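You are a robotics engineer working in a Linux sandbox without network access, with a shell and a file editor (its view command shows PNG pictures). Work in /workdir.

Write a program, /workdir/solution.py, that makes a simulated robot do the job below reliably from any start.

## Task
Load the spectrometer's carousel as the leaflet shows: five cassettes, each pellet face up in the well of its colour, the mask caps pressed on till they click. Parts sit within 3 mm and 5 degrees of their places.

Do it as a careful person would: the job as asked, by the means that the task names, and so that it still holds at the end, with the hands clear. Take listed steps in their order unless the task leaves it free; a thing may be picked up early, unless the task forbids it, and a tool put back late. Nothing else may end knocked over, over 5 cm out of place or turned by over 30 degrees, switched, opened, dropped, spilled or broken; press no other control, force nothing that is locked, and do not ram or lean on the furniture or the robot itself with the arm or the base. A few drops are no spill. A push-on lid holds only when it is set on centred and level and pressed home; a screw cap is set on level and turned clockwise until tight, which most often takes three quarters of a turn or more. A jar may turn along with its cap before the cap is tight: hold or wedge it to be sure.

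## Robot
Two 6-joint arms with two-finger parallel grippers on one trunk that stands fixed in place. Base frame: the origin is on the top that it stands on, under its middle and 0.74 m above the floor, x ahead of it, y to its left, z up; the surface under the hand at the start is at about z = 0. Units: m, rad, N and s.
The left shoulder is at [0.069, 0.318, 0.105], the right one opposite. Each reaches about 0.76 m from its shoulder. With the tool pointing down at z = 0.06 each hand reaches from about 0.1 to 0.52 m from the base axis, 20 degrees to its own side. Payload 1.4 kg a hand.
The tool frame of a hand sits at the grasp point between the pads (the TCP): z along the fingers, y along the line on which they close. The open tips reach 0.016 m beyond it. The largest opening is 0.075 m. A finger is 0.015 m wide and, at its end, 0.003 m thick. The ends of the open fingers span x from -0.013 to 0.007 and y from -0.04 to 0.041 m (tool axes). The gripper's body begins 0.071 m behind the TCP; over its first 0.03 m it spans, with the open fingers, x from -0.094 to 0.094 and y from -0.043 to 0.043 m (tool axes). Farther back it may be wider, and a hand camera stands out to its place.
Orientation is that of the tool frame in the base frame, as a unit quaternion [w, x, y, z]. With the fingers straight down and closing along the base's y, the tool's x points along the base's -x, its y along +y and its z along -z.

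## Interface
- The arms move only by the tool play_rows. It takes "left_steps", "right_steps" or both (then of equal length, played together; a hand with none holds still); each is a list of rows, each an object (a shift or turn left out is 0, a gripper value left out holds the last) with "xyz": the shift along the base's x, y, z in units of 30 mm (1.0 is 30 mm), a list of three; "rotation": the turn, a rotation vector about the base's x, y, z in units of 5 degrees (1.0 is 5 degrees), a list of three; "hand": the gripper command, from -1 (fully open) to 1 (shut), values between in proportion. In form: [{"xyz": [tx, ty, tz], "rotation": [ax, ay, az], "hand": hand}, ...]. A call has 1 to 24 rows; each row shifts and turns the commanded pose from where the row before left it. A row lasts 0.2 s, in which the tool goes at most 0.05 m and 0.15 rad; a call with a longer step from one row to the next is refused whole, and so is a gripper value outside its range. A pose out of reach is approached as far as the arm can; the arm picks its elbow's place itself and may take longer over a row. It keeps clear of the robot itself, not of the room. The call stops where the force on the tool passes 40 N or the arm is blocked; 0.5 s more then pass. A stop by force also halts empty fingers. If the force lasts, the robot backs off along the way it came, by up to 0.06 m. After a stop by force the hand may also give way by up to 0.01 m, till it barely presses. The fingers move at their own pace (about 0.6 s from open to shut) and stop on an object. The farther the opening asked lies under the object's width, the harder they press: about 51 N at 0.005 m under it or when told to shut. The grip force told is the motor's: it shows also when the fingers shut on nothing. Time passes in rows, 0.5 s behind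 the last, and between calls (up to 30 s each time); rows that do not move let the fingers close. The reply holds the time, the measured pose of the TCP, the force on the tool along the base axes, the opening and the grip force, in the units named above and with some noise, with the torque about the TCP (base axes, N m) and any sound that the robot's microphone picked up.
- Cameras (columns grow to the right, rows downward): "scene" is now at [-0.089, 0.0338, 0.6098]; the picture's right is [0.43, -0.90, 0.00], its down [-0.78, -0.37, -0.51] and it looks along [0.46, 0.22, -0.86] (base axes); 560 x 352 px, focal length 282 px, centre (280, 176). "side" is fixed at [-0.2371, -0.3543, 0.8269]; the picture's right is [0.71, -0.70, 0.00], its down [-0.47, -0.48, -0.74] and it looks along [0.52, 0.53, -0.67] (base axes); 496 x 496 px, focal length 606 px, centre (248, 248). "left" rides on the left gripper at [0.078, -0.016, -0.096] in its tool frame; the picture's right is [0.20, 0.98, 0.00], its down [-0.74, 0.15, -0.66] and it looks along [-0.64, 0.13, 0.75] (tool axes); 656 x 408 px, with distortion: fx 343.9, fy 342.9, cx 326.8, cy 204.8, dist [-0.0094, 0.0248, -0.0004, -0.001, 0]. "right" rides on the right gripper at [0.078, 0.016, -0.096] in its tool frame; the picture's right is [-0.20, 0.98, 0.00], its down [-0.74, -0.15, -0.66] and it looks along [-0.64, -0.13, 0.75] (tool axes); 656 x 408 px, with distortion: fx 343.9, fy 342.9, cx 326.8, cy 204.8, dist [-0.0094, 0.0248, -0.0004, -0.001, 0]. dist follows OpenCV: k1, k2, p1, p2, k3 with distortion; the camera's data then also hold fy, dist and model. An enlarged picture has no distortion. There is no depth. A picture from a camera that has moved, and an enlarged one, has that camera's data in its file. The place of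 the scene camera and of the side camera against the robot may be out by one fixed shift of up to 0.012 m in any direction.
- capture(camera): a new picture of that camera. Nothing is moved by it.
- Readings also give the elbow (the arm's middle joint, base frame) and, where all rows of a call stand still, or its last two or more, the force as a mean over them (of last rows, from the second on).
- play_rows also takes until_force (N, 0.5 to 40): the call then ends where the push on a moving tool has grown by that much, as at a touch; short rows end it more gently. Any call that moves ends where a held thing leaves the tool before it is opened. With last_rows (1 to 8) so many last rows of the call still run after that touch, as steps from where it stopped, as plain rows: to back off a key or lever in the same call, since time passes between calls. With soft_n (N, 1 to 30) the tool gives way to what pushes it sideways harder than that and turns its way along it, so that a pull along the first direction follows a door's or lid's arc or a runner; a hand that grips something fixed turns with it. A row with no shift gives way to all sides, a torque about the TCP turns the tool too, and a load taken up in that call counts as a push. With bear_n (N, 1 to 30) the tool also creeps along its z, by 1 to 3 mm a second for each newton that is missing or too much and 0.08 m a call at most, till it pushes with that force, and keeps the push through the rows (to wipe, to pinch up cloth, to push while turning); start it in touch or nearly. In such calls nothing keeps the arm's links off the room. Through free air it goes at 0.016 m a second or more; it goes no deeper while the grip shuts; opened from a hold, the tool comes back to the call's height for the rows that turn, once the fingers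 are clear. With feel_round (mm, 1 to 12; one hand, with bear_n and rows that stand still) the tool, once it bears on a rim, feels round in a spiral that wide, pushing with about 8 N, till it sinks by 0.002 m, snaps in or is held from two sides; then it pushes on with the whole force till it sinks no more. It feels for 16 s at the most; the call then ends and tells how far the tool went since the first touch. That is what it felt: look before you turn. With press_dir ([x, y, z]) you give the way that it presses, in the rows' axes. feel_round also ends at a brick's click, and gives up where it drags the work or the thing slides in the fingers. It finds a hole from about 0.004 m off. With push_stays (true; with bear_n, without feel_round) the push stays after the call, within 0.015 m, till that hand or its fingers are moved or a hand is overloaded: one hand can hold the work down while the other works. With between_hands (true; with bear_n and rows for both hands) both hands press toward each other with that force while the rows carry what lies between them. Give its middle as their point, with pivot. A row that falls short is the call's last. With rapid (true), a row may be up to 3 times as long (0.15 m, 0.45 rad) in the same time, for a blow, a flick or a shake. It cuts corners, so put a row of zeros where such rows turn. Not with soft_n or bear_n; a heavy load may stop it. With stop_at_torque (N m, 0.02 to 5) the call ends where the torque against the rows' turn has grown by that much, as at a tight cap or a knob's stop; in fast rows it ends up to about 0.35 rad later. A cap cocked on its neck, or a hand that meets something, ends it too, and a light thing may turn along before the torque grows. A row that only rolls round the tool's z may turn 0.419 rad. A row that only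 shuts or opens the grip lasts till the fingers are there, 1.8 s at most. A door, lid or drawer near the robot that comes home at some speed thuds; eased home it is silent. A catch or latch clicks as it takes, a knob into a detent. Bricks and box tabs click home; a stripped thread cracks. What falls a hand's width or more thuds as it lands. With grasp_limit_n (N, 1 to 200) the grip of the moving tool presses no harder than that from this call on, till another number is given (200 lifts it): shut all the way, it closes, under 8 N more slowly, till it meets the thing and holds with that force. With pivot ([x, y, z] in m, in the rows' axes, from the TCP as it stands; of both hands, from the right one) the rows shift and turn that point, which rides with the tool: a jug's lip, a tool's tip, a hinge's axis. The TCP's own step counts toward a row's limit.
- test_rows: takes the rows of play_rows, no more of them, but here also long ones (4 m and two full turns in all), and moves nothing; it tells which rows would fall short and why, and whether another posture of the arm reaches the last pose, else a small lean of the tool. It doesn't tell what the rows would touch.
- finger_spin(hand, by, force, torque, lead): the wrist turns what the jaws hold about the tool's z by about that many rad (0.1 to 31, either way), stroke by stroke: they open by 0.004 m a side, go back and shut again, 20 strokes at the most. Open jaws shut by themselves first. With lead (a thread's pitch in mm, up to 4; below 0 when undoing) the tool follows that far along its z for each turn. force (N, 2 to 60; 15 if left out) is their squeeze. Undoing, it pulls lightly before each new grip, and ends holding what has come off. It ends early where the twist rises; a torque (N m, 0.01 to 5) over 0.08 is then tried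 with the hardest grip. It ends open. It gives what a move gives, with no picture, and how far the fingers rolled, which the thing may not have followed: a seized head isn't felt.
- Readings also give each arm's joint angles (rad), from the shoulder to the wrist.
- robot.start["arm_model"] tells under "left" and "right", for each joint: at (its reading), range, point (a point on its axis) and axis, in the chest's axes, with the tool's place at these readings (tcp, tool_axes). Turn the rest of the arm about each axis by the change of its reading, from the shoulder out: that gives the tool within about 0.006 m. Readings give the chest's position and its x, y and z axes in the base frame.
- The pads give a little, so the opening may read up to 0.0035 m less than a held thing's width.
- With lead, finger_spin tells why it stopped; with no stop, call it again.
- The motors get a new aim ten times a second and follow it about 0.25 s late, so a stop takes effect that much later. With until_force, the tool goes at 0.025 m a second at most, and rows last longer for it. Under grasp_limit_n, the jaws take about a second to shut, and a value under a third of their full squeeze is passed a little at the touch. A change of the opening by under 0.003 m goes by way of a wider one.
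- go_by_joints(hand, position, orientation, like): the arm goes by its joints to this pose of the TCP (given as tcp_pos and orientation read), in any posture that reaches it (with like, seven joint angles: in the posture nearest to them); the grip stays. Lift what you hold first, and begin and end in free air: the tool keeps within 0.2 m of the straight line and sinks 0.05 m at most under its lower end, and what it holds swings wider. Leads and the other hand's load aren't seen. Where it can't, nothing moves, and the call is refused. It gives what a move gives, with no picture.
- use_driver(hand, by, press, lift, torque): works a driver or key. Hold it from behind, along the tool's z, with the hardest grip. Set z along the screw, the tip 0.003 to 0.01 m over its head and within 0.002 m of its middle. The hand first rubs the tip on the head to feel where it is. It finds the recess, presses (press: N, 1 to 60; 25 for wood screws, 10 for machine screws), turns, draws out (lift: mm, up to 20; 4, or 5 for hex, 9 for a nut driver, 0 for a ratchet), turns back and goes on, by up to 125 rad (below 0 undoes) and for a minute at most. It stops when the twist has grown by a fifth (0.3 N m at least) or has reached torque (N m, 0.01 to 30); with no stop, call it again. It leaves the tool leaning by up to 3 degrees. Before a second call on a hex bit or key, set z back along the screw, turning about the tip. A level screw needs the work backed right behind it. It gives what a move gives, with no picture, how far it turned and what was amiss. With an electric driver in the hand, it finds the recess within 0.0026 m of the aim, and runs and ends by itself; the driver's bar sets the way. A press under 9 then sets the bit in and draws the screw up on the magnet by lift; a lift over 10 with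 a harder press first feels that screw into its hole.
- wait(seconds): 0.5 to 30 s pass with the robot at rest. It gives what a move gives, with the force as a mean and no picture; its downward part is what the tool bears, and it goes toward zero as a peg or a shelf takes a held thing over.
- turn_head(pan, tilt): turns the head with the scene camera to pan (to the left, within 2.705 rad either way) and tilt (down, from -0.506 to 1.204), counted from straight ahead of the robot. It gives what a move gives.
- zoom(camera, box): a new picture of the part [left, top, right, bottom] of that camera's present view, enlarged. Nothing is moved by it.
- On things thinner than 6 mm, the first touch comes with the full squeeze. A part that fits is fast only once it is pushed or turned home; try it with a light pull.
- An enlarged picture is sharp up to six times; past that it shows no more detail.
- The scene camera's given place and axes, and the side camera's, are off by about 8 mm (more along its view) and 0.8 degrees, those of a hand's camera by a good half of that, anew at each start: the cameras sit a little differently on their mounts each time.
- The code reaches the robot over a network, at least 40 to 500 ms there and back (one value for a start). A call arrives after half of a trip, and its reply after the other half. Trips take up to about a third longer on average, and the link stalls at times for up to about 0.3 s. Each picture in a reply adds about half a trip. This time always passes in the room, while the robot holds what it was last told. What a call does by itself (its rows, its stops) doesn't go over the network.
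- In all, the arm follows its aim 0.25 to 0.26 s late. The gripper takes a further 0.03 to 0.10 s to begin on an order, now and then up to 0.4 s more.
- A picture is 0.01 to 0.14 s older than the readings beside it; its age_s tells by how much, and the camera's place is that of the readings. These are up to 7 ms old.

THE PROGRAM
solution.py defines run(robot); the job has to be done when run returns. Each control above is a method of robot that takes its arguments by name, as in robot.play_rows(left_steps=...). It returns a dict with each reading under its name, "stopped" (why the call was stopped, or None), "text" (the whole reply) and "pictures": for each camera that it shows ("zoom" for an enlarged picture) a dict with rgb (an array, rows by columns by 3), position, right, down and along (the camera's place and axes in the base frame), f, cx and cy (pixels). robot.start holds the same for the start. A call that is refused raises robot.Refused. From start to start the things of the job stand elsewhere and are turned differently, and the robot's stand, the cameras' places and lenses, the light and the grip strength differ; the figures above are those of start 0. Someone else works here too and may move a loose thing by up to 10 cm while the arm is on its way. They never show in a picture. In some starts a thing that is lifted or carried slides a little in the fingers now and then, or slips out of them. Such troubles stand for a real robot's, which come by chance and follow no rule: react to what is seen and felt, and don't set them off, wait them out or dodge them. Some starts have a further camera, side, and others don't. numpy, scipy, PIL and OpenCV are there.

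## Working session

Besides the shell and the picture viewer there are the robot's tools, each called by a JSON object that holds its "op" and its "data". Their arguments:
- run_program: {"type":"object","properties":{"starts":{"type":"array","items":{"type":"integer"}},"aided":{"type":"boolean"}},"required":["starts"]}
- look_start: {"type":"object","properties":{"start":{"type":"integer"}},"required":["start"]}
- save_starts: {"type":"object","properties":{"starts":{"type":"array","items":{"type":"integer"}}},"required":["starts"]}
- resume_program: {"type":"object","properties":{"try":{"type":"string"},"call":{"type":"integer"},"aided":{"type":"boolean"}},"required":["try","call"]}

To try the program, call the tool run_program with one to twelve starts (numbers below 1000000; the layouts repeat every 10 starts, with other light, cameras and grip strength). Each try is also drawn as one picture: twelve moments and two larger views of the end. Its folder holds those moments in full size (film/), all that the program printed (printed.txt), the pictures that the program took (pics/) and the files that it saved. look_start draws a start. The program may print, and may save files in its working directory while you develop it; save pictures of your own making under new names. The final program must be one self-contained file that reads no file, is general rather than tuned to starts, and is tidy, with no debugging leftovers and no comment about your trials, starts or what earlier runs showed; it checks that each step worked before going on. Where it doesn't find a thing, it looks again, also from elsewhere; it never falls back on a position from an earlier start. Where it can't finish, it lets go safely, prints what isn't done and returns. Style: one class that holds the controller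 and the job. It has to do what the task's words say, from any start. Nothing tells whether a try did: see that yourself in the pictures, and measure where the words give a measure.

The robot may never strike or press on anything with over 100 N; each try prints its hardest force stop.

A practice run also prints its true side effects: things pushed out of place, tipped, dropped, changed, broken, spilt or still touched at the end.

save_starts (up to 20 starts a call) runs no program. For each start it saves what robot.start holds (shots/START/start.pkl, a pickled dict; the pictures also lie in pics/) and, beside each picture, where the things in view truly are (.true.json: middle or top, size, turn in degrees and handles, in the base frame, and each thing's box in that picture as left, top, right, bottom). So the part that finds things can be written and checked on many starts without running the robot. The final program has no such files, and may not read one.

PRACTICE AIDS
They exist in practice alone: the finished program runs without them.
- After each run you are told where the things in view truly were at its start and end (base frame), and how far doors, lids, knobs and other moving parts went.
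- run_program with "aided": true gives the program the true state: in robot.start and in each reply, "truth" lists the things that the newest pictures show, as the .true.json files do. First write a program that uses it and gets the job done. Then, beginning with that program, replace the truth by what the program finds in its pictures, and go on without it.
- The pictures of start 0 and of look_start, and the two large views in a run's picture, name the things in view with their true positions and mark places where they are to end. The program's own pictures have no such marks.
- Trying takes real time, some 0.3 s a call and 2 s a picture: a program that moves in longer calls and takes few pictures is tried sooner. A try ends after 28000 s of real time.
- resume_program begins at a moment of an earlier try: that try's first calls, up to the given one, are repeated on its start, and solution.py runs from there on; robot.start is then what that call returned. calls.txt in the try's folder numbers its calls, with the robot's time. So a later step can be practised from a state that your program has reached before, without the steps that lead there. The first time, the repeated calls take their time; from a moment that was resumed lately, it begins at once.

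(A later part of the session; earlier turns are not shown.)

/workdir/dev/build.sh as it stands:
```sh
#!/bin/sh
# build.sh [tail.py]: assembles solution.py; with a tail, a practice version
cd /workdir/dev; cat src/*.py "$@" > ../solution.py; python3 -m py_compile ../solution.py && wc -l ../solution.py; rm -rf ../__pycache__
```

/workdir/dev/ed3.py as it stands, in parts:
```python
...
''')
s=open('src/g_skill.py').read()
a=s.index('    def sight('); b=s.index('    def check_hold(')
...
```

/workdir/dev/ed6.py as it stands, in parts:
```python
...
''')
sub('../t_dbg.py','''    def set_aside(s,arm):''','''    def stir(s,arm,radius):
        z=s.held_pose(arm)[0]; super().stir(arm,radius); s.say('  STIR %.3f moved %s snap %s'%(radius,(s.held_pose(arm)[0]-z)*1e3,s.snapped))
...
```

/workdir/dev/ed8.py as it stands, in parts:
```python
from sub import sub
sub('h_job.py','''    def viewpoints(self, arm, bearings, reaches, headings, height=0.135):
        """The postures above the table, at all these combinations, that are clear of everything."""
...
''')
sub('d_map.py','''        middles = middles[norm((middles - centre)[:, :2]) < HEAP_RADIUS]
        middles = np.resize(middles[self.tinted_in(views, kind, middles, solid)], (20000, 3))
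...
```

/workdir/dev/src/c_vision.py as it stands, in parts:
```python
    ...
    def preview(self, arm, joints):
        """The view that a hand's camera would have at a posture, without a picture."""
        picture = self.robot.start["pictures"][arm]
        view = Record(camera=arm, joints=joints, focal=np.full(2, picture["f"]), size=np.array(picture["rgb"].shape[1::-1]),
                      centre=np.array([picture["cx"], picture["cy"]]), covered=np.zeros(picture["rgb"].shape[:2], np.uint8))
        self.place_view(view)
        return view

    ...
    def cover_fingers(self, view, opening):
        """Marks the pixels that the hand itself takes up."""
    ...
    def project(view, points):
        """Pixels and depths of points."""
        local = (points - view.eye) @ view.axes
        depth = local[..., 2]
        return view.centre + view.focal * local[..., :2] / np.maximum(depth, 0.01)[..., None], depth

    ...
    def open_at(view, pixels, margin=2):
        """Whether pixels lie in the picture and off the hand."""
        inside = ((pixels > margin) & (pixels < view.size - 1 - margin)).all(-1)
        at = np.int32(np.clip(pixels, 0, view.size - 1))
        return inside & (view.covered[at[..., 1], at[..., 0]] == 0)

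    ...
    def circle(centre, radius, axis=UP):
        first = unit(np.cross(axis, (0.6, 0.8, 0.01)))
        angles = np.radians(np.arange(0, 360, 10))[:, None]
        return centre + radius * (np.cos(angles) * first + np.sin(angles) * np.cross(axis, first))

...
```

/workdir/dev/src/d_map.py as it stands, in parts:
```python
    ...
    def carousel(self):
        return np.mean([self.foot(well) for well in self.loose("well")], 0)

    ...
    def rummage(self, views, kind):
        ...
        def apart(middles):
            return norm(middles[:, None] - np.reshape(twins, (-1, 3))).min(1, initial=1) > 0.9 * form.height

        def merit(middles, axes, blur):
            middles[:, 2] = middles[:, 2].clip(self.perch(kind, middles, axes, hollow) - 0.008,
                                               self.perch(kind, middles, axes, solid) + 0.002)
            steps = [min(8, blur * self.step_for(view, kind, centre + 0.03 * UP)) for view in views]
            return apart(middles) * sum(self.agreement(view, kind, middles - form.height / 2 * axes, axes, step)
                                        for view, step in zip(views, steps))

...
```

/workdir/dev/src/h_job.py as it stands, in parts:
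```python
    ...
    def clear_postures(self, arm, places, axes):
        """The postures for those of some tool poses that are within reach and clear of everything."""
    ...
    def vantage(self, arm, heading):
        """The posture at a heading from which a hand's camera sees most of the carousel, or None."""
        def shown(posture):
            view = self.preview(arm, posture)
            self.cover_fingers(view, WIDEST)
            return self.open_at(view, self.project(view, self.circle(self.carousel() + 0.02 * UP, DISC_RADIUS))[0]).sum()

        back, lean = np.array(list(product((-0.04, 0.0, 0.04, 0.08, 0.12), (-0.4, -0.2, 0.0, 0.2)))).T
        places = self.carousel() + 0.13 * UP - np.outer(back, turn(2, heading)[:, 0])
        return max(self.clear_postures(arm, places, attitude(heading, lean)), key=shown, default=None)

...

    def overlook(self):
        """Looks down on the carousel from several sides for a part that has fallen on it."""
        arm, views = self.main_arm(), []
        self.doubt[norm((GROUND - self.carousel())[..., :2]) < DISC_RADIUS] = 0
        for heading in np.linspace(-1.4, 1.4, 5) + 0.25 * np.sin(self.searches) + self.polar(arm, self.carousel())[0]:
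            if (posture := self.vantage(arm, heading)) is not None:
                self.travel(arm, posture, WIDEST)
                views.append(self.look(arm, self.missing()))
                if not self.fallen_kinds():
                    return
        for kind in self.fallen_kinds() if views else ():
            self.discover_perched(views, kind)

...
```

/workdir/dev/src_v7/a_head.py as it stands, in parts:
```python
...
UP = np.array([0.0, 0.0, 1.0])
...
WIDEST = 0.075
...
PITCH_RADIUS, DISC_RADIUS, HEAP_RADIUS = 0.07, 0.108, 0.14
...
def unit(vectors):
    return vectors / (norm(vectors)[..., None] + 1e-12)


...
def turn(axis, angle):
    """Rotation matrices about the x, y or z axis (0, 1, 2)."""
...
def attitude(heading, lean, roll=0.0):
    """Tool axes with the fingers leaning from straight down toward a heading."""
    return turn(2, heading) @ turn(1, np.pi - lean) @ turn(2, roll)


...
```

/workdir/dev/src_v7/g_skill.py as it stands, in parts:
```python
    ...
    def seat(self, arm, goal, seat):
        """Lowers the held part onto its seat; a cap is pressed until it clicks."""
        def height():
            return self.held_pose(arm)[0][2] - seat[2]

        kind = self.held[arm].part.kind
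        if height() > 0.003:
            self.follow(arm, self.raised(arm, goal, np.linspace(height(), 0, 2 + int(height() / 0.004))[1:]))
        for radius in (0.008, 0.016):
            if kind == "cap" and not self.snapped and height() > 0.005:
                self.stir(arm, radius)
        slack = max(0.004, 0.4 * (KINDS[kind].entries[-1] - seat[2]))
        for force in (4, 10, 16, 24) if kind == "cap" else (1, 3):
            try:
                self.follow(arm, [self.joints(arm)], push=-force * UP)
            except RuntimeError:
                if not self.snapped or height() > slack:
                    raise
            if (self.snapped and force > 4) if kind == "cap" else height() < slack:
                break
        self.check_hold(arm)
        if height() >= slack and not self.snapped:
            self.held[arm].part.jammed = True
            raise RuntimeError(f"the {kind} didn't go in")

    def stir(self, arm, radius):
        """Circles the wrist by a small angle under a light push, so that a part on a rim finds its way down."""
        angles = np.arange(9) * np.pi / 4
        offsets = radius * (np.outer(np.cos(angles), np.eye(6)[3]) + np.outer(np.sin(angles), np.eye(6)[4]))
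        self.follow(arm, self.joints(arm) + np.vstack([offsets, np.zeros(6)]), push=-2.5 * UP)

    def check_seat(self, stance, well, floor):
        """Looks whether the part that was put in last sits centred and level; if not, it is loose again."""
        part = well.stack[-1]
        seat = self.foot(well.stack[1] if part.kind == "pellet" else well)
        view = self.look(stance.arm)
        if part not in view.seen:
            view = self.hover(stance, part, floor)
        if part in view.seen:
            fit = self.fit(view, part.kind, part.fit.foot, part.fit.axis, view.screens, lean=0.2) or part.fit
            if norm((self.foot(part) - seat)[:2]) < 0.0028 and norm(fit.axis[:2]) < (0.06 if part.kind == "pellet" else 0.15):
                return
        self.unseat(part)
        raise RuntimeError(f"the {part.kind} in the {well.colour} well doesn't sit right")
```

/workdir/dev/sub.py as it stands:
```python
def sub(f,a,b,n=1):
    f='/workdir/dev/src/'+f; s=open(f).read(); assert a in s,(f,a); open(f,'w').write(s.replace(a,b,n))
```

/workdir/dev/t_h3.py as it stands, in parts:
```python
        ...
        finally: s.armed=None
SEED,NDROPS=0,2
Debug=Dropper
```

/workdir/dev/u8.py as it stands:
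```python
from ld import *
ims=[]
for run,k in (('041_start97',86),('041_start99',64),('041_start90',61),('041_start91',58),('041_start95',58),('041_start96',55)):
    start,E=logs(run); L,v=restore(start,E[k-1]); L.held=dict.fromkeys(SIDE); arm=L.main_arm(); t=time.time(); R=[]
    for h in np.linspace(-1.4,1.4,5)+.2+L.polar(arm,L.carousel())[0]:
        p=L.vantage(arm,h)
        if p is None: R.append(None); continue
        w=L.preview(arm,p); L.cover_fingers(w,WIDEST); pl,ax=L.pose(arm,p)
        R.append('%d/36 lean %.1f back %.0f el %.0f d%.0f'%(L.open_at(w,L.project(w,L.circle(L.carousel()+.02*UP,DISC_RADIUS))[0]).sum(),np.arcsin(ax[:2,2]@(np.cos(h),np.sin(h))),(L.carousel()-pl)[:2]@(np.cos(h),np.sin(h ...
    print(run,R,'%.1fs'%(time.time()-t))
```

```bash
cd /workdir/dev; export OMP_NUM_THREADS=1 OPENBLAS_NUM_THREADS=1; cat > ed9.py <<'E'
from sub import sub
sub('d_map.py','''.min(1, initial=1) > 0.9 * form.height''','''.min(1, initial=1) > max(0.9 * form.height, form.radius)''')
sub('h_job.py','''        def shown(posture):
            view = self.preview(arm, posture)
            self.cover_fingers(view, WIDEST)
            return self.open_at(view, self.project(view, self.circle(self.carousel() + 0.02 * UP, DISC_RADIUS))[0]).sum()

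        back, lean = np.array(list(product((-0.04, 0.0, 0.04, 0.08, 0.12), (-0.4, -0.2, 0.0, 0.2)))).T
        places = self.carousel() + 0.13 * UP - np.outer(back, turn(2, heading)[:, 0])
        return max(self.clear_postures(arm, places, attitude(heading, lean)), key=shown, default=None)''','''        def merit(posture):
            view = self.preview(arm, posture)
            self.cover_fingers(view, WIDEST)
            rim = self.project(view, self.circle(centre, DISC_RADIUS))[0]
            return self.open_at(view, rim).mean() + 0.6 * unit(view.eye - centre)[2]

        centre = self.carousel() + 0.02 * UP
        back, lean = np.array(list(product((-0.04, 0.0, 0.04, 0.08, 0.12), (-0.4, -0.2, 0.0, 0.2)))).T
        places = centre + 0.11 * UP - np.outer(back, turn(2, heading)[:, 0])
        return max(self.clear_postures(arm, places, attitude(heading, lean)), key=merit, default=None)''')
s=open('src/g_skill.py').read()
a=s.index('        for radius in (0.008, 0.016):'); b=s.index('        slack = max(0.004'); s=s[:a]+s[b:]
a=s.index('    def stir('); b=s.index('    def check_seat'); s=s[:a]+s[b:]; open('src/g_skill.py','w').write(s)
s=open('t_dbg.py').read(); a=s.index('    def stir('); b=s.index('    def overlook'); open('t_dbg.py','w').write(s[:a]+s[b:])
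E
python3 ed9.py; python3 u8.py | head -3; cd ../runs; for x in "91 797" "93 714" "95 208" "95 239" "95 381" "97 504" "92 769"; do set -- $x; echo "== $x"; grep -v lookouts 041_start$1/trace.txt | grep -B6 "^\[$2 .*RECOVER" | cut -c1-260; done
```

```text
041_start97 ['28/36 lean -0.0 back 80 el 55 d273', '28/36 lean -0.0 back 80 el 55 d273', '28/36 lean -0.0 back 80 el 55 d273', '28/36 lean -0.0 back 80 el 55 d273', '28/36 lean 0.0 back 80 el 55 d273'] 0.1s
041_start99 ['29/36 lean -0.0 back 80 el 54 d276', '29/36 lean -0.0 back 80 el 54 d276', '29/36 lean -0.0 back 80 el 54 d276', '29/36 lean -0.0 back 80 el 54 d276', '25/36 lean -0.4 back 40 el 72 d261'] 0.1s
041_start90 ['26/36 lean -0.4 back 40 el 72 d255', '28/36 lean -0.0 back 80 el 54 d271', '28/36 lean -0.0 back 80 el 54 d271', '28/36 lean -0.0 back 80 el 54 d271', '26/36 lean -0.4 back 40 el 72 d255'] 0.2s
== 91 797
[783 v103]   check off [0.5 0.6] lean [0.1 0.2] q 1.00 truth[373. 170.  68.] tilt 0
[783 v103] PICK left red pellet[ 133.9 -259.8] cost 6.2 lean 0.70 open 45 q [-75.  51.  58.  46.  32.  51.] ASIDE
[793 v104]   look left seen 1 new [] lost [] missing []
[793 v104]   sight [0.  0.2 0. ] q 0.96 truth[ 134. -252.    6.] tilt 0
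[794 v104]   settle [ 0.1 -0.   1.5] -> [ 0.1 -0.   1.5] in 0
[795 v104]    ## play_rows ["left hand out of reach, approached as far as the arm can: row 5 (row 5: the arm would meet the robot's body; short by 0.004 m and 0.0 rad)"]
[797 v104] RECOVER RuntimeError: the left arm stopped: it fell short
== 93 714
[703 v98]   settle [ 0.5  1.8 -1.2] -> [1.8 0.1 0.6] in 4
[705 v98]   held w 30.0 foot err [ 2.  -0.   0.2]
[705 v98] INSERT pellet red well[238.9 303.1]
[710 v99]   look left seen 5 new [] lost [] missing []
[710 v99]   hold dfoot [-0.2 -0.1 -0.7] daxis [-0.9  0.   0.7] at [237.6 301.3  93.4] truth[245. 299.  93.] tilt 1
[711 v99]    ## play_rows ["left hand out of reach, approached as far as the arm can: row 9 (row 9: the arm would meet the robot's body; short by 0.001 m and 0.087 rad)"]
[714 v99] RECOVER RuntimeError: the left arm stopped: it fell short
== 95 208
[195 v31]   check off [-0.5 -0.6] lean [ 0.2 -0. ] q 0.95 truth[ 302. -100.   38.] tilt 0
[195 v31] PICK right body[-35.  200.6] cost 2.7 lean 0.50 open 66 q [ 97.  39.  74.  43. -17. -32.]
[204 v32]   look right seen 1 new [] lost [] missing []
[204 v32]   sight [0. 0. 0.] q 0.86 truth[-42. 202.  16.] tilt 0
[205 v32]   settle [-0.8 -0.6 -2.1] -> [-0.8 -0.6 -2.1] in 0
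[206 v32]    ## play_rows ["right hand out of reach, approached as far as the arm can: row 6 (row 6: the arm would meet the robot's body; short by 0.005 m and 0.017 rad)"]
[208 v32] RECOVER RuntimeError: the right arm stopped: it fell short
== 95 239
[218 v33]   look right seen 1 new [] lost [] missing []
[218 v33]   sight [-0.1 -0.2  0. ] q 0.97 truth[-42. 202.  16.] tilt 0
[221 v33]   settle [ 0.3  1.9 -3.7] -> [ 0.2  0.5 -1.3] in 2
[222 v33]    ## play_rows ["right hand out of reach, approached as far as the arm can: row 7 (row 7: the arm would meet the robot's body; short by 0.004 m and 0.0 rad)"]
[224 v33] RECOVER RuntimeError: the right arm stopped: it fell short
[225 v33] PICK right body[-35.  200.4] cost 5.9 lean 0.60 open 66 q [ 93.  51.  52.  69. -36. -77.]
[239 v33] RECOVER RuntimeError: right hand would fall short: row 13 (row 13: the arm would meet the other arm; short by 0.049 m and 0.105 rad; no clear posture reaches the last pose from here; it does with the tool tur
== 95 381
[369 v46]   sight [0.1 0.1 0. ] q 0.87 truth[255.  94.  20.] tilt 0
[371 v46]   settle [ 1.7  0.6 -2.5] -> [-0.8 -1.  -0.8] in 1
[374 v46]   settle [ 2.1  0.2 -2.5] -> [-1.1 -0.1 -0.7] in 2
[376 v46]   held w 36.4 foot err [-0.5 -0.  -0.9]
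[376 v46] INSERT support green well[ 308.8 -100.7]
[381 v47]   look right seen 11 new [] lost [] missing []
[381 v47] RECOVER RuntimeError: the support in the fingers isn't recognised
== 97 504
[492 v61]   check off [0.3 0.3] lean [-0.3  0. ] q 0.93 truth[434. 191.  68.] tilt 0
[492 v61] PICK left orange pellet[ 13.9 142.2] cost 1.1 lean 0.10 open 45 q [-111.  -20.  144.   52.    6.   46.]
[498 v62]   look left seen 3 new [] lost [] missing []
[498 v62]   sight [ 0.2 -0.2  0. ] q 0.93 truth[ 16. 149.   6.] tilt 0
[500 v62]   settle [-0.3 -3.   1.3] -> [-0.3 -1.   0.8] in 1
[502 v62]   settle [ 0.3 -1.9  0. ] -> [-1.  -0.6 -0.1] in 1
[504 v62] RECOVER RuntimeError: the fingers missed a pellet
== 92 769
[756 v96]   hold dfoot [-0.2 -0.2 -0.6] daxis [-1.3 -0.   0.7] at [436.1 130.1  96.7] truth[447. 136.  96.] tilt 1
[761 v96]   settle [-1.6  0.2 -3.4] -> [ 0.3 -0.4  0.2] in 4
[762 v96]   entered [0.7 0.4 3.1] (mouth 3)
[765 v96]   seated [0.6 0.1 3.1] snap False F [2.7, -0.7, 2.5] truth[448. 131.  70.] tilt 2
[769 v97]   look left seen 5 new [] lost [] missing []
[769 v97]   check off [ 3.6 -1.8] lean [-5.1  2. ] q 0.93 truth[448. 131.  69.] tilt 7
[769 v97] RECOVER RuntimeError: the pellet in the orange well doesn't sit right
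```

```bash
cd /workdir/runs; grep -v lookouts 041_start97/trace.txt | grep -A12 "^\[504 .*RECOVER" | cut -c1-200; cd ../dev; sed -i 's/^SEED,NDROPS=0,2/SEED,NDROPS=1,3/' t_h3.py; ./build.sh t_dbg.py t_h3.py
```

```text
[504 v62] RECOVER RuntimeError: the fingers missed a pellet
[505 v62] PICK left orange pellet[ 14.1 141.9] cost 1.8 lean 0.10 open 45 q [-102.  -19.  144.   50.   -0.  -24.]
[510 v63]   look left seen 6 new [] lost [] missing []
[515 v64]   look left seen 7 new [] lost [] missing []
[520 v65]   look left seen 7 new [] lost [] missing []
[520 v65] RECOVER RuntimeError: a pellet isn't where it was
[520 v65] PICK left orange pellet[16.3 89.7] cost 2.2 lean 0.50 open 45 q [-107.  -30.  152.   32.  -10.  -21.]
[525 v66]   look left seen 6 new [] lost [] missing []
[525 v66]   sight [0.  0.1 0. ] q 1.00 truth[18. 97.  6.] tilt 0
[526 v66]   settle [-1.8 -1.6  1.4] -> [-1.8 -1.6  1.4] in 0
[527 v66]   settle [ 0.1 -1.2 -0.1] -> [ 0.1 -1.2 -0.1] in 0
[529 v66]   held w 30.6 foot err [ 1.   0.  -0.7]
[529 v66] INSERT pellet orange well[373.1 123.6]
2121 ../solution.py
```

{"op": "run_program", "data": {"starts": [50,52,53,54,55,57,58,59,71,76], "aided": true}}

```text
start 50: the program ran to its end; ended at 816 s after 456 calls; force stops 0; side effects: none; picture: runs/042_start50/film.png
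truly, at the start (base frame, m): cassette body middle [0.195, 0.449, 0.016], turned 84.0 degrees; pellet support middle [0.309, 0.548, 0.02], turned -110.0 degrees; red ore pellet middle [0.114, 0.092, 0.006], turned -127.0 degrees; cassette body middle [0.311, 0.653, 0.016], turned -99.0 degrees; pellet support middle [0.454, 0.652, 0.02], turned -24.0 degrees; white ore pellet middle [0.342, -0.016, 0.006], turned -166.0 degrees; cassette body middle [0.219, 0.687, 0.016], turned -163.0 degrees; pellet support middle [0.114, 0.51, 0.02], turned 167.0 degrees; orange ore pellet middle [0.449, 0.301, 0.006], turned -168.0 degrees; cassette body middle [0.304, 0.471, 0.016], turned -119.0 degrees; pellet support middle [0.433, 0.72, 0.02], turned 152.0 degrees; black ore pellet middle [0.242, 0.046, 0.006], turned 112.0 degrees; cassette body middle [0.399, 0.473, 0.016], turned 77.0 degrees; pellet support middle [0.281, 0.769, 0.02], turned 156.0 degrees; green ore pellet middle [0.314, 0.178, 0.006], turned 65.0 degrees; mask cap middle [0.145, 0.175, 0.015], turned 150.0 degrees
truly, at the end (base frame, m): cassette body middle [0.372, 0.26, 0.038], turned 5.0 degrees; pellet support middle [0.309, 0.548, 0.02], turned -110.0 degrees; red ore pellet middle [0.114, 0.092, 0.006], turned -127.0 degrees; cassette body middle [0.118, 0.336, 0.016], turned -134.0 degrees; pellet support middle [0.454, 0.652, 0.02], turned -24.0 degrees; white ore pellet middle [0.342, -0.016, 0.006], turned -166.0 degrees; cassette body middle [0.293, 0.367, 0.038], turned 123.0 degrees; pellet support middle [0.114, 0.51, 0.02], turned 167.0 degrees; orange ore pellet middle [0.449, 0.301, 0.006], turned -168.0 degrees; cassette body middle [0.371, 0.341, 0.038], turned 170.0 degrees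; pellet support middle [0.433, 0.72, 0.02], turned 152.0 degrees; black ore pellet middle [0.242, 0.046, 0.006], turned 112.0 degrees; cassette body middle [0.293, 0.233, 0.038], turned -1.0 degrees; pellet support middle [0.281, 0.769, 0.02], turned 156.0 degrees; green ore pellet middle [0.314, 0.178, 0.006], turned 65.0 degrees; mask cap middle [0.145, 0.175, 0.015], turned 150.0 degrees
[94 v19]    !! stopped in row 9 (left hand): the held thing left the tool; the commanded pose is now the measured one | []
[137 v24]    !! stopped in row 9 (left hand): the held thing left the tool; the commanded pose is now the measured one | []
[208 v32] DROP body from [225.7 296.8 125. ] carousel [309.  298.2  22. ]
Not done: the green well lacks its support, pellet, cap.
Not done: the black well lacks its support, pellet, cap.
Not done: the orange well lacks its support, pellet, cap.
Not done: the white well lacks its support, pellet, cap.
Not done: the red well lacks its body, support, pellet, cap.
[456 v93] END stacks [1, 0, 1, 1, 1] real 1009 sim 816

start 52: the program ran to its end; ended at 2198 s after 1195 calls; force stops 0; side effects: none; picture: runs/042_start52/film.png
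truly, at the start (base frame, m): cassette body middle [0.491, 0.39, 0.016], turned 141.0 degrees; pellet support middle [0.673, 0.416, 0.02], turned -112.0 degrees; red ore pellet middle [0.04, 0.082, 0.006], turned -123.0 degrees; cassette body middle [0.586, 0.338, 0.016], turned 1.0 degrees; pellet support middle [0.822, 0.387, 0.02], turned -79.0 degrees; white ore pellet middle [0.206, 0.106, 0.006], turned 102.0 degrees; cassette body middle [0.629, 0.494, 0.016], turned -2.0 degrees; pellet support middle [0.733, 0.472, 0.02], turned -177.0 degrees; orange ore pellet middle [0.316, -0.218, 0.006], turned 108.0 degrees; cassette body middle [0.691, 0.564, 0.016], turned -112.0 degrees; pellet support middle [0.713, 0.303, 0.02], turned -52.0 degrees; black ore pellet middle [0.298, -0.096, 0.006], turned 139.0 degrees; cassette body middle [0.327, 0.395, 0.016], turned -43.0 degrees; pellet support middle [0.58, 0.156, 0.02], turned -56.0 degrees; green ore pellet middle [0.347, 0.118, 0.006], turned -7.0 degrees; mask cap middle [0.29, 0.261, 0.015], turned 153.0 degrees
truly, at the end (base frame, m): cassette body middle [0.385, 0.251, 0.038], turned 123.0 degrees; pellet support middle [0.446, 0.133, 0.046], turned -134.0 degrees; red ore pellet middle [0.386, 0.251, 0.068], turned 4.0 degrees; cassette body middle [0.446, 0.133, 0.038], turned -27.0 degrees; pellet support middle [0.386, 0.251, 0.046], turned -5.0 degrees; white ore pellet middle [0.373, 0.17, 0.068], turned 133.0 degrees; cassette body middle [0.467, 0.263, 0.038], turned -14.0 degrees; pellet support middle [0.373, 0.17, 0.046], turned 136.0 degrees; orange ore pellet middle [0.446, 0.133, 0.068], turned 147.0 degrees; cassette body middle [0.372, 0.17, 0.038], turned -169.0 degrees;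 black ore pellet middle [0.505, 0.191, 0.068], turned -177.0 degrees; cassette body middle [0.504, 0.19, 0.038], turned -75.0 degrees; pellet support middle [0.505, 0.19, 0.046], turned -45.0 degrees; green ore pellet middle [0.468, 0.263, 0.068], turned -61.0 degrees; mask cap middle [0.504, 0.19, 0.062], turned 146.0 degrees; mask cap middle [0.446, 0.133, 0.062], turned -38.0 degrees
[113 v22] DROP body from [425.1 136.3  89. ] carousel [430.  199.1  22. ]
[753 v104] DROP support from [372.1 247.8 124.7] carousel [430.6 199.3  22. ]
[1002 v134] DROP cap from [489.1 225.  145.4] carousel [430.4 199.3  22. ]
[1195 v154] END stacks [4, 4, 4, 4, 4] real 2572 sim 2198

start 53: the program ran to its end; ended at 1581 s after 998 calls; force stops 0; side effects: none; picture: runs/042_start53/film.png
truly, at the start (base frame, m): cassette body middle [0.194, 0.365, 0.016], turned -26.0 degrees; pellet support middle [0.441, 0.525, 0.02], turned -146.0 degrees; red ore pellet middle [0.422, -0.185, 0.006], turned 162.0 degrees; cassette body middle [0.448, 0.783, 0.016], turned -156.0 degrees; pellet support middle [0.161, 0.725, 0.02], turned 68.0 degrees; white ore pellet middle [0.218, -0.112, 0.006], turned 110.0 degrees; cassette body middle [0.135, 0.606, 0.016], turned 175.0 degrees; pellet support middle [0.223, 0.591, 0.02], turned 104.0 degrees; orange ore pellet middle [0.259, 0.141, 0.006], turned 3.0 degrees; cassette body middle [0.417, 0.676, 0.016], turned -33.0 degrees; pellet support middle [0.455, 0.345, 0.02], turned -125.0 degrees; black ore pellet middle [0.282, 0.038, 0.006], turned 122.0 degrees; cassette body middle [0.304, 0.731, 0.016], turned 36.0 degrees; pellet support middle [0.265, 0.518, 0.02], turned 138.0 degrees; green ore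 pellet middle [0.416, -0.116, 0.006], turned -11.0 degrees; mask cap middle [0.133, -0.086, 0.015], turned -51.0 degrees
truly, at the end (base frame, m): cassette body middle [0.371, 0.341, 0.038], turned 6.0 degrees; pellet support middle [0.245, 0.3, 0.046], turned -157.0 degrees; red ore pellet middle [0.245, 0.3, 0.068], turned -88.0 degrees; cassette body middle [0.245, 0.3, 0.038], turned 173.0 degrees; pellet support middle [0.293, 0.367, 0.046], turned 7.0 degrees; white ore pellet middle [0.293, 0.234, 0.068], turned 153.0 degrees; cassette body middle [0.371, 0.259, 0.038], turned 99.0 degrees; pellet support middle [0.371, 0.259, 0.046], turned 43.0 degrees; orange ore pellet middle [0.371, 0.259, 0.068], turned 25.0 degrees; cassette body middle [0.293, 0.234, 0.038], turned -98.0 degrees; pellet support middle [0.293, 0.234, 0.046], turned -148.0 degrees; black ore pellet middle [0.372, 0.342, 0.068], turned -4.0 degrees; cassette body middle [0.293, 0.367, 0.038], turned -8.0 degrees; pellet support middle [0.371, 0.342, 0.046], turned -179.0 degrees; green ore pellet middle [0.293, 0.367, 0.068], turned 66.0 degrees; mask cap middle [0.371, 0.341, 0.062], turned 29.0 degrees
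[293 v50] DROP support from [364.6 334.  125.9] carousel [312.9 295.8  22. ]
[500 v74] DROP pellet from [392.4 340.3 114. ] carousel [312.9 295.7  22. ]
[746 v101] DROP cap from [312.5 220.9 128.1] carousel [312.8 295.5  22. ]
[998 v139] END stacks [4, 4, 4, 4, 4] real 2021 sim 1581

start 54: the program ran to its end; ended at 1398 s after 876 calls; force stops 0; side effects: none; picture: runs/042_start54/film.png
truly, at the start (base frame, m): cassette body middle [0.487, 0.138, 0.016], turned 78.0 degrees; pellet support middle [0.51, 0.416, 0.02], turned 150.0 degrees; red ore pellet middle [0.069, -0.05, 0.006], turned 84.0 degrees; cassette body middle [0.41, 0.365, 0.016], turned -16.0 degrees; pellet support middle [0.673, 0.582, 0.02], turned 164.0 degrees; white ore pellet middle [0.199, 0.202, 0.006], turned -130.0 degrees; cassette body middle [0.212, 0.292, 0.016], turned 48.0 degrees; pellet support middle [0.674, 0.412, 0.02], turned -19.0 degrees; orange ore pellet middle [0.369, -0.151, 0.006], turned -176.0 degrees; cassette body middle [0.743, 0.47, 0.016], turned 125.0 degrees; pellet support middle [0.424, 0.515, 0.02], turned 150.0 degrees; black ore pellet middle [-0.117, -0.034, 0.006], turned 142.0 degrees; cassette body middle [0.406, 0.008, 0.016], turned 118.0 degrees; pellet support middle [0.515, 0.247, 0.02], turned -28.0 degrees; green ore pellet middle [0.065, 0.113, 0.006], turned 155.0 degrees; mask cap middle [0.179, -0.216, 0.015], turned -4.0 degrees
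truly, at the end (base frame, m): cassette body middle [0.301, 0.17, 0.038], turned 71.0 degrees; red ore pellet middle [0.315, 0.252, 0.068], turned -98.0 degrees; cassette body middle [0.375, 0.133, 0.038], turned -55.0 degrees; pellet support middle [0.315, 0.251, 0.046], turned 113.0 degrees; white ore pellet middle [0.302, 0.17, 0.068], turned -153.0 degrees; cassette body middle [0.433, 0.191, 0.038], turned 3.0 degrees; orange ore pellet middle [0.374, 0.132, 0.068], turned -148.0 degrees; cassette body middle [0.314, 0.251, 0.038], turned 127.0 degrees; pellet support middle [0.433, 0.191, 0.046], turned 102.0 degrees; black ore pellet middle [0.433, 0.191, 0.068], turned 172.0 degrees; cassette body middle [0.395, 0.264, 0.038], turned 156.0 degrees; pellet support middle [0.374, 0.132, 0.046], turned -48.0 degrees; green ore pellet middle [0.396, 0.264, 0.068], turned -150.0 degrees; mask cap middle [0.314, 0.251, 0.062], turned 83.0 degrees; mask cap middle [0.375, 0.133, 0.062], turned 98.0 degrees; mask cap middle [0.301, 0.17, 0.062], turned -169.0 degrees
[308 v43] DROP support from [395.3 257.4 125.1] carousel [370.4 195.5  22. ]
[431 v57] DROP support from [313.5 244.4 126.7] carousel [370.5 195.3  22. ]
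[540 v72]    !! None | ['heard: thud']
[541 v72] DROP pellet from [239.4  36.6 147. ] carousel [370.3 195.3  22. ]
[718 v92]    !! stopped in row 9 (left hand): the held thing left the tool; the commanded pose is now the measured one | []
[876 v105] END stacks [4, 4, 4, 4, 4] real 1762 sim 1398

start 55: the program ran to its end; ended at 1961 s after 1036 calls; force stops 0; side effects: none; picture: runs/042_start55/film.png
truly, at the start (base frame, m): cassette body middle [0.28, -0.021, 0.016], turned -41.0 degrees; pellet support middle [0.261, 0.077, 0.02], turned -42.0 degrees; red ore pellet middle [0.503, -0.113, 0.006], turned -25.0 degrees; cassette body middle [0.04, -0.109, 0.016], turned 48.0 degrees; pellet support middle [0.156, 0.025, 0.02], turned -171.0 degrees; white ore pellet middle [0.53, -0.179, 0.006], turned 70.0 degrees; cassette body middle [0.182, -0.217, 0.016], turned -176.0 degrees; pellet support middle [0.101, -0.068, 0.02], turned -6.0 degrees; orange ore pellet middle [0.754, -0.403, 0.006], turned 28.0 degrees; cassette body middle [-0.042, 0.202, 0.016], turned -137.0 degrees; pellet support middle [0.19, 0.096, 0.02], turned -86.0 degrees; black ore pellet middle [0.566, -0.515, 0.006], turned 117.0 degrees; cassette body middle [0.401, 0.018, 0.016], turned -13.0 degrees; pellet support middle [0.277, 0.194, 0.02], turned -131.0 degrees; green ore pellet middle [0.602, -0.23, 0.006], turned 12.0 degrees; mask cap middle [0.634, -0.311, 0.015], turned 24.0 degrees
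truly, at the end (base frame, m): cassette body middle [0.396, -0.194, 0.038], turned -135.0 degrees; pellet support middle [0.302, -0.099, 0.046], turned -65.0 degrees; red ore pellet middle [0.315, -0.181, 0.068], turned -27.0 degrees; cassette body middle [0.376, -0.062, 0.038], turned 20.0 degrees; pellet support middle [0.376, -0.062, 0.046], turned 153.0 degrees; white ore pellet middle [0.396, -0.194, 0.068], turned 74.0 degrees; cassette body middle [0.433, -0.12, 0.038], turned -143.0 degrees; pellet support middle [0.433, -0.12, 0.046], turned -67.0 degrees; orange ore pellet middle [0.433, -0.12, 0.068], turned 53.0 degrees; cassette body middle [0.315, -0.181, 0.038], turned -93.0 degrees; pellet support middle [0.396, -0.194, 0.046], turned -140.0 degrees; black ore pellet middle [0.376, -0.062, 0.068], turned 177.0 degrees; cassette body middle [0.302, -0.099, 0.038], turned -46.0 degrees; pellet support middle [0.315, -0.181, 0.046], turned -174.0 degrees; green ore pellet middle [0.302, -0.098, 0.068], turned 45.0 degrees; mask cap middle [0.302, -0.099, 0.062], turned 74.0 degrees
[235 v45] DROP body from [305.3 -90.9  88.8] carousel [ 361.  -126.6   22. ]
[829 v111]    !! None | ['heard: thud']
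[830 v111] DROP cap from [ 397.6 -214.9  162.2] carousel [ 360.9 -126.6   22. ]
[969 v124]    !! None | ['heard: thud']
[970 v124] DROP cap from [ 369.5 -192.1  165.8] carousel [ 360.8 -126.6   22. ]
[1036 v131] END stacks [4, 4, 4, 4, 4] real 2244 sim 1961

start 57: the program ran to its end; ended at 2072 s after 1205 calls; force stops 0; side effects: none; picture: runs/042_start57/film.png
truly, at the start (base frame, m): cassette body middle [0.606, 0.481, 0.016], turned 118.0 degrees; pellet support middle [0.448, 0.366, 0.02], turned -158.0 degrees; red ore pellet middle [0.132, -0.046, 0.006], turned -164.0 degrees; cassette body middle [0.231, 0.319, 0.016], turned -90.0 degrees; pellet support middle [0.561, 0.395, 0.02], turned 1.0 degrees; white ore pellet middle [0.328, 0.016, 0.006], turned -135.0 degrees; cassette body middle [0.77, 0.451, 0.016], turned 2.0 degrees; pellet support middle [0.719, 0.526, 0.02], turned -74.0 degrees; orange ore pellet middle [0.016, 0.149, 0.006], turned 92.0 degrees; cassette body middle [0.343, 0.43, 0.016], turned 108.0 degrees; pellet support middle [0.572, 0.297, 0.02], turned -118.0 degrees; black ore pellet middle [0.222, -0.153, 0.006], turned -81.0 degrees; cassette body middle [0.662, 0.31, 0.016], turned -43.0 degrees; pellet support middle [0.513, 0.445, 0.02], turned 57.0 degrees; green ore pellet middle [-0.121, 0.007, 0.006], turned -11.0 degrees; mask cap middle [0.226, 0.115, 0.015], turned 123.0 degrees
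truly, at the end (base frame, m): cassette body middle [0.396, 0.264, 0.038], turned 95.0 degrees; pellet support middle [0.434, 0.19, 0.046], turned 176.0 degrees; red ore pellet middle [0.314, 0.251, 0.068], turned -100.0 degrees; cassette body middle [0.434, 0.19, 0.038], turned -144.0 degrees; pellet support middle [0.396, 0.263, 0.046], turned -13.0 degrees; white ore pellet middle [0.301, 0.17, 0.068], turned -106.0 degrees; cassette body middle [0.314, 0.251, 0.038], turned -29.0 degrees; pellet support middle [0.314, 0.252, 0.046], turned -106.0 degrees; orange ore pellet middle [0.375, 0.133, 0.068], turned -139.0 degrees; cassette body middle [0.375, 0.132, 0.038], turned 55.0 degrees; pellet support middle [0.301, 0.17, 0.046], turned -146.0 degrees; black ore pellet middle [0.434, 0.19, 0.068], turned -26.0 degrees; cassette body middle [0.301, 0.17, 0.038], turned -82.0 degrees; pellet support middle [0.375, 0.132, 0.046], turned 22.0 degrees; green ore pellet middle [0.396, 0.263, 0.068], turned 89.0 degrees; mask cap middle [0.375, 0.132, 0.062], turned 171.0 degrees
[601 v73] DROP cap from [317.3 104.3 157.3] carousel [372.4 197.7  22. ]
[730 v90] DROP cap from [393.4 263.7 169.8] carousel [372.4 197.8  22. ]
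[1079 v151] DROP cap from [314.5 250.2 166.3] carousel [372.3 197.5  22. ]
[1205 v166] END stacks [4, 4, 4, 4, 4] real 2571 sim 2072

start 58: the program ran to its end; ended at 1634 s after 919 calls; force stops 0; side effects: none; picture: runs/042_start58/film.png
truly, at the start (base frame, m): cassette body middle [0.641, 0.25, 0.016], turned -101.0 degrees; pellet support middle [0.63, 0.521, 0.02], turned -52.0 degrees; red ore pellet middle [0.309, -0.166, 0.006], turned 40.0 degrees; cassette body middle [0.316, 0.47, 0.016], turned 99.0 degrees; pellet support middle [0.414, 0.33, 0.02], turned -101.0 degrees; white ore pellet middle [0.554, 0.163, 0.006], turned 5.0 degrees; cassette body middle [0.44, 0.466, 0.016], turned -106.0 degrees; pellet support middle [0.631, 0.419, 0.02], turned 160.0 degrees; orange ore pellet middle [0.157, 0.138, 0.006], turned -121.0 degrees; cassette body middle [0.499, 0.392, 0.016], turned -58.0 degrees; pellet support middle [0.517, 0.226, 0.02], turned 103.0 degrees; black ore pellet middle [0.262, -0.22, 0.006], turned -10.0 degrees; cassette body middle [0.758, 0.478, 0.016], turned 167.0 degrees; pellet support middle [0.234, 0.33, 0.02], turned -135.0 degrees; green ore pellet middle [0.089, -0.054, 0.006], turned -47.0 degrees; mask cap middle [0.242, 0.085, 0.015], turned 85.0 degrees
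truly, at the end (base frame, m): cassette body middle [0.498, 0.189, 0.026], turned 171.0 degrees; pellet support middle [0.63, 0.521, 0.02], turned -52.0 degrees; red ore pellet middle [0.309, -0.166, 0.006], turned 40.0 degrees; cassette body middle [0.433, 0.19, 0.038], turned 86.0 degrees; pellet support middle [0.414, 0.33, 0.02], turned -101.0 degrees; white ore pellet middle [0.554, 0.163, 0.006], turned 5.0 degrees; cassette body middle [0.375, 0.133, 0.038], turned -161.0 degrees; pellet support middle [0.631, 0.419, 0.02], turned 160.0 degrees; orange ore pellet middle [0.157, 0.138, 0.006], turned -121.0 degrees; cassette body middle [0.395, 0.264, 0.038], turned -78.0 degrees; pellet support middle [0.519, 0.23, 0.02], turned 101.0 degrees; black ore pellet middle [0.262, -0.22, 0.006], turned -10.0 degrees; cassette body middle [0.302, 0.17, 0.038], turned 93.0 degrees; pellet support middle [0.234, 0.33, 0.02], turned -135.0 degrees; green ore pellet middle [0.089, -0.054, 0.006], turned -47.0 degrees; mask cap middle [0.242, 0.085, 0.015], turned 85.0 degrees
[164 v25] DROP body from [337.1 171.6 143.3] carousel [357.6 201.1  22. ]
Not done: the green well lacks its support, pellet, cap.
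Not done: the black well lacks its support, pellet, cap.
Not done: the orange well lacks its support, pellet, cap.
Not done: the white well lacks its support, pellet, cap.
Not done: the red well lacks its body, support, pellet, cap.
[919 v185] END stacks [1, 1, 1, 1, 0] real 2109 sim 1634

start 59: the program ran to its end; ended at 1620 s after 856 calls; force stops 0; side effects: none; picture: runs/042_start59/film.png
truly, at the start (base frame, m): cassette body middle [0.239, -0.263, 0.016], turned 149.0 degrees; pellet support middle [0.219, 0.138, 0.02], turned 23.0 degrees; red ore pellet middle [0.678, -0.571, 0.006], turned -56.0 degrees; cassette body middle [0.207, -0.1, 0.016], turned -57.0 degrees; pellet support middle [0.37, -0.086, 0.02], turned -95.0 degrees; white ore pellet middle [0.401, -0.348, 0.006], turned -28.0 degrees; cassette body middle [0.416, 0.006, 0.016], turned -19.0 degrees; pellet support middle [0.297, -0.154, 0.02], turned 31.0 degrees; orange ore pellet middle [0.529, -0.29, 0.006], turned -101.0 degrees; cassette body middle [0.114, 0.115, 0.016], turned -51.0 degrees; pellet support middle [0.541, -0.131, 0.02], turned 22.0 degrees; black ore pellet middle [0.434, -0.505, 0.006], turned 132.0 degrees; cassette body middle [0.283, 0.084, 0.016], turned -135.0 degrees; pellet support middle [0.139, 0.023, 0.02], turned -152.0 degrees; green ore pellet middle [0.614, -0.217, 0.006], turned 161.0 degrees; mask cap middle [0.536, -0.552, 0.015], turned 150.0 degrees
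truly, at the end (base frame, m): cassette body middle [0.504, -0.19, 0.038], turned -179.0 degrees; pellet support middle [0.372, -0.17, 0.046], turned -25.0 degrees; red ore pellet middle [0.385, -0.25, 0.068], turned -15.0 degrees; cassette body middle [0.445, -0.132, 0.038], turned -80.0 degrees; pellet support middle [0.466, -0.265, 0.046], turned -126.0 degrees; white ore pellet middle [0.472, -0.267, 0.07], turned -43.0 degrees; cassette body middle [0.385, -0.251, 0.038], turned -52.0 degrees; pellet support middle [0.504, -0.189, 0.046], turned 23.0 degrees; orange ore pellet middle [0.504, -0.19, 0.068], turned -48.0 degrees; cassette body middle [0.466, -0.265, 0.038], turned -140.0 degrees; pellet support middle [0.385, -0.25, 0.046], turned -22.0 degrees; black ore pellet middle [0.446, -0.132, 0.068], turned -175.0 degrees; cassette body middle [0.372, -0.17, 0.038], turned 176.0 degrees; pellet support middle [0.445, -0.132, 0.046], turned 153.0 degrees; green ore pellet middle [0.373, -0.17, 0.068], turned 135.0 degrees; mask cap middle [0.536, -0.552, 0.015], turned 150.0 degrees
[95 v19] DROP body from [ 423.8 -136.4  106.3] carousel [ 432.6 -206.1   22. ]
[361 v48] DROP support from [ 375.6 -257.5  127.7] carousel [ 433.1 -206.3   22. ]
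[502 v66] DROP pellet from [ 456.1 -270.7  105.7] carousel [ 433.2 -206.4   22. ]
Not done: the green well lacks its cap.
Not done: the black well lacks its cap.
Not done: the orange well lacks its cap.
Not done: the white well lacks its pellet, cap.
Not done: the red well lacks its cap.
[856 v123] END stacks [3, 3, 2, 3, 3] real 1961 sim 1620

start 71: the program ran to its end; ended at 2919 s after 1443 calls; force stops 0; side effects: none; picture: runs/042_start71/film.png
truly, at the start (base frame, m): cassette body middle [0.451, 0.387, 0.016], turned -122.0 degrees; pellet support middle [0.513, 0.569, 0.02], turned 114.0 degrees; red ore pellet middle [0.134, -0.252, 0.006], turned -136.0 degrees; cassette body middle [0.82, 0.413, 0.016], turned 171.0 degrees; pellet support middle [0.612, 0.2, 0.02], turned 144.0 degrees; white ore pellet middle [0.106, -0.053, 0.006], turned 104.0 degrees; cassette body middle [0.652, 0.47, 0.016], turned -3.0 degrees; pellet support middle [0.788, 0.568, 0.02], turned -37.0 degrees; orange ore pellet middle [0.237, 0.076, 0.006], turned 21.0 degrees; cassette body middle [0.608, 0.398, 0.016], turned 137.0 degrees; pellet support middle [0.591, 0.275, 0.02], turned -29.0 degrees; black ore pellet middle [0.318, 0.093, 0.006], turned 32.0 degrees; cassette body middle [0.504, 0.316, 0.016], turned 171.0 degrees; pellet support middle [0.709, 0.351, 0.02], turned 109.0 degrees; green ore pellet middle [0.337, -0.19, 0.006], turned 119.0 degrees; mask cap middle [0.301, 0.243, 0.015], turned -34.0 degrees
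truly, at the end (base frame, m): cassette body middle [0.504, 0.19, 0.038], turned -147.0 degrees; pellet support middle [0.505, 0.19, 0.046], turned 111.0 degrees; red ore pellet middle [0.385, 0.251, 0.068], turned -12.0 degrees; cassette body middle [0.372, 0.17, 0.038], turned 126.0 degrees; pellet support middle [0.466, 0.264, 0.046], turned 141.0 degrees; white ore pellet middle [0.373, 0.17, 0.068], turned -168.0 degrees; cassette body middle [0.385, 0.251, 0.038], turned -45.0 degrees; pellet support middle [0.385, 0.251, 0.046], turned 3.0 degrees; orange ore pellet middle [0.447, 0.132, 0.068], turned 50.0 degrees; cassette body middle [0.466, 0.264, 0.038], turned 134.0 degrees; pellet support middle [0.447, 0.133, 0.046], turned -20.0 degrees; black ore pellet middle [0.505, 0.19, 0.068], turned 62.0 degrees; cassette body middle [0.446, 0.133, 0.038], turned 96.0 degrees; pellet support middle [0.373, 0.17, 0.046], turned 168.0 degrees; green ore pellet middle [0.467, 0.264, 0.068], turned 176.0 degrees; mask cap middle [0.446, 0.133, 0.062], turned -4.0 degrees
[227 v36]    !! stopped in row 9 (left hand): the held thing left the tool; the commanded pose is now the measured one | []
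[264 v40] DROP body from [355.8 169.5  82.4] carousel [427.2 199.3  22. ]
[404 v57]    !! stopped in row 9 (left hand): the held thing left the tool; the commanded pose is now the measured one | []
[727 v105]    !! stopped in row 9 (left hand): the held thing left the tool; the commanded pose is now the measured one | []
[1204 v165] DROP cap from [445.4 243.7 160.1] carousel [426.2 199.2  22. ]
[1330 v179]    !! stopped in row 9 (left hand): the held thing left the tool; the commanded pose is now the measured one | []
[1352 v181] DROP cap from [427.4 175.1 149.2] carousel [426.2 199.1  22. ]
[1443 v192] END stacks [4, 4, 4, 4, 4] real 3104 sim 2919

start 76: the program ran to its end; ended at 1789 s after 1163 calls; force stops 0; side effects: none; picture: runs/042_start76/film.png
truly, at the start (base frame, m): cassette body middle [0.273, 0.176, 0.016], turned -175.0 degrees; pellet support middle [0.442, 0.566, 0.02], turned -66.0 degrees; red ore pellet middle [0.074, 0.163, 0.006], turned 74.0 degrees; cassette body middle [0.28, 0.402, 0.016], turned 62.0 degrees; pellet support middle [0.575, 0.374, 0.02], turned 90.0 degrees; white ore pellet middle [0.242, -0.14, 0.006], turned -152.0 degrees; cassette body middle [0.442, 0.401, 0.016], turned -156.0 degrees; pellet support middle [0.674, 0.576, 0.02], turned 82.0 degrees; orange ore pellet middle [0.434, 0.145, 0.006], turned -119.0 degrees; cassette body middle [0.634, 0.678, 0.016], turned -78.0 degrees; pellet support middle [0.675, 0.379, 0.02], turned -158.0 degrees; black ore pellet middle [0.117, 0.352, 0.006], turned 141.0 degrees; cassette body middle [0.499, 0.228, 0.016], turned -15.0 degrees; pellet support middle [0.629, 0.491, 0.02], turned 38.0 degrees; green ore pellet middle [0.166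, 0.136, 0.006], turned -70.0 degrees; mask cap middle [-0.035, -0.105, 0.015], turned 86.0 degrees
truly, at the end (base frame, m): cassette body middle [0.433, 0.261, 0.038], turned 137.0 degrees; pellet support middle [0.433, 0.261, 0.046], turned -106.0 degrees; red ore pellet middle [0.314, 0.322, 0.068], turned 158.0 degrees; cassette body middle [0.395, 0.334, 0.038], turned -89.0 degrees; pellet support middle [0.395, 0.334, 0.046], turned 87.0 degrees; white ore pellet middle [0.301, 0.24, 0.068], turned -98.0 degrees; cassette body middle [0.375, 0.203, 0.038], turned -169.0 degrees; pellet support middle [0.302, 0.241, 0.046], turned 35.0 degrees; orange ore pellet middle [0.375, 0.203, 0.068], turned -94.0 degrees; cassette body middle [0.301, 0.241, 0.038], turned -146.0 degrees; pellet support middle [0.314, 0.322, 0.046], turned -169.0 degrees; black ore pellet middle [0.433, 0.262, 0.068], turned 139.0 degrees; cassette body middle [0.314, 0.321, 0.038], turned 19.0 degrees; pellet support middle [0.375, 0.203, 0.046], turned -14.0 degrees; green ore pellet middle [0.396, 0.334, 0.068], turned -41.0 degrees; mask cap middle [0.301, 0.241, 0.062], turned 139.0 degrees
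[205 v42] DROP body from [384.6 333.6  82.2] carousel [359.  275.7  22. ]
[312 v55] DROP body from [384.9 238.3 127.8] carousel [358.8 275.3  22. ]
[577 v84] DROP support from [361.4 204.9 129.9] carousel [359.1 275.3  22. ]
[1163 v151] END stacks [4, 4, 4, 4, 4] real 2289 sim 1789
```

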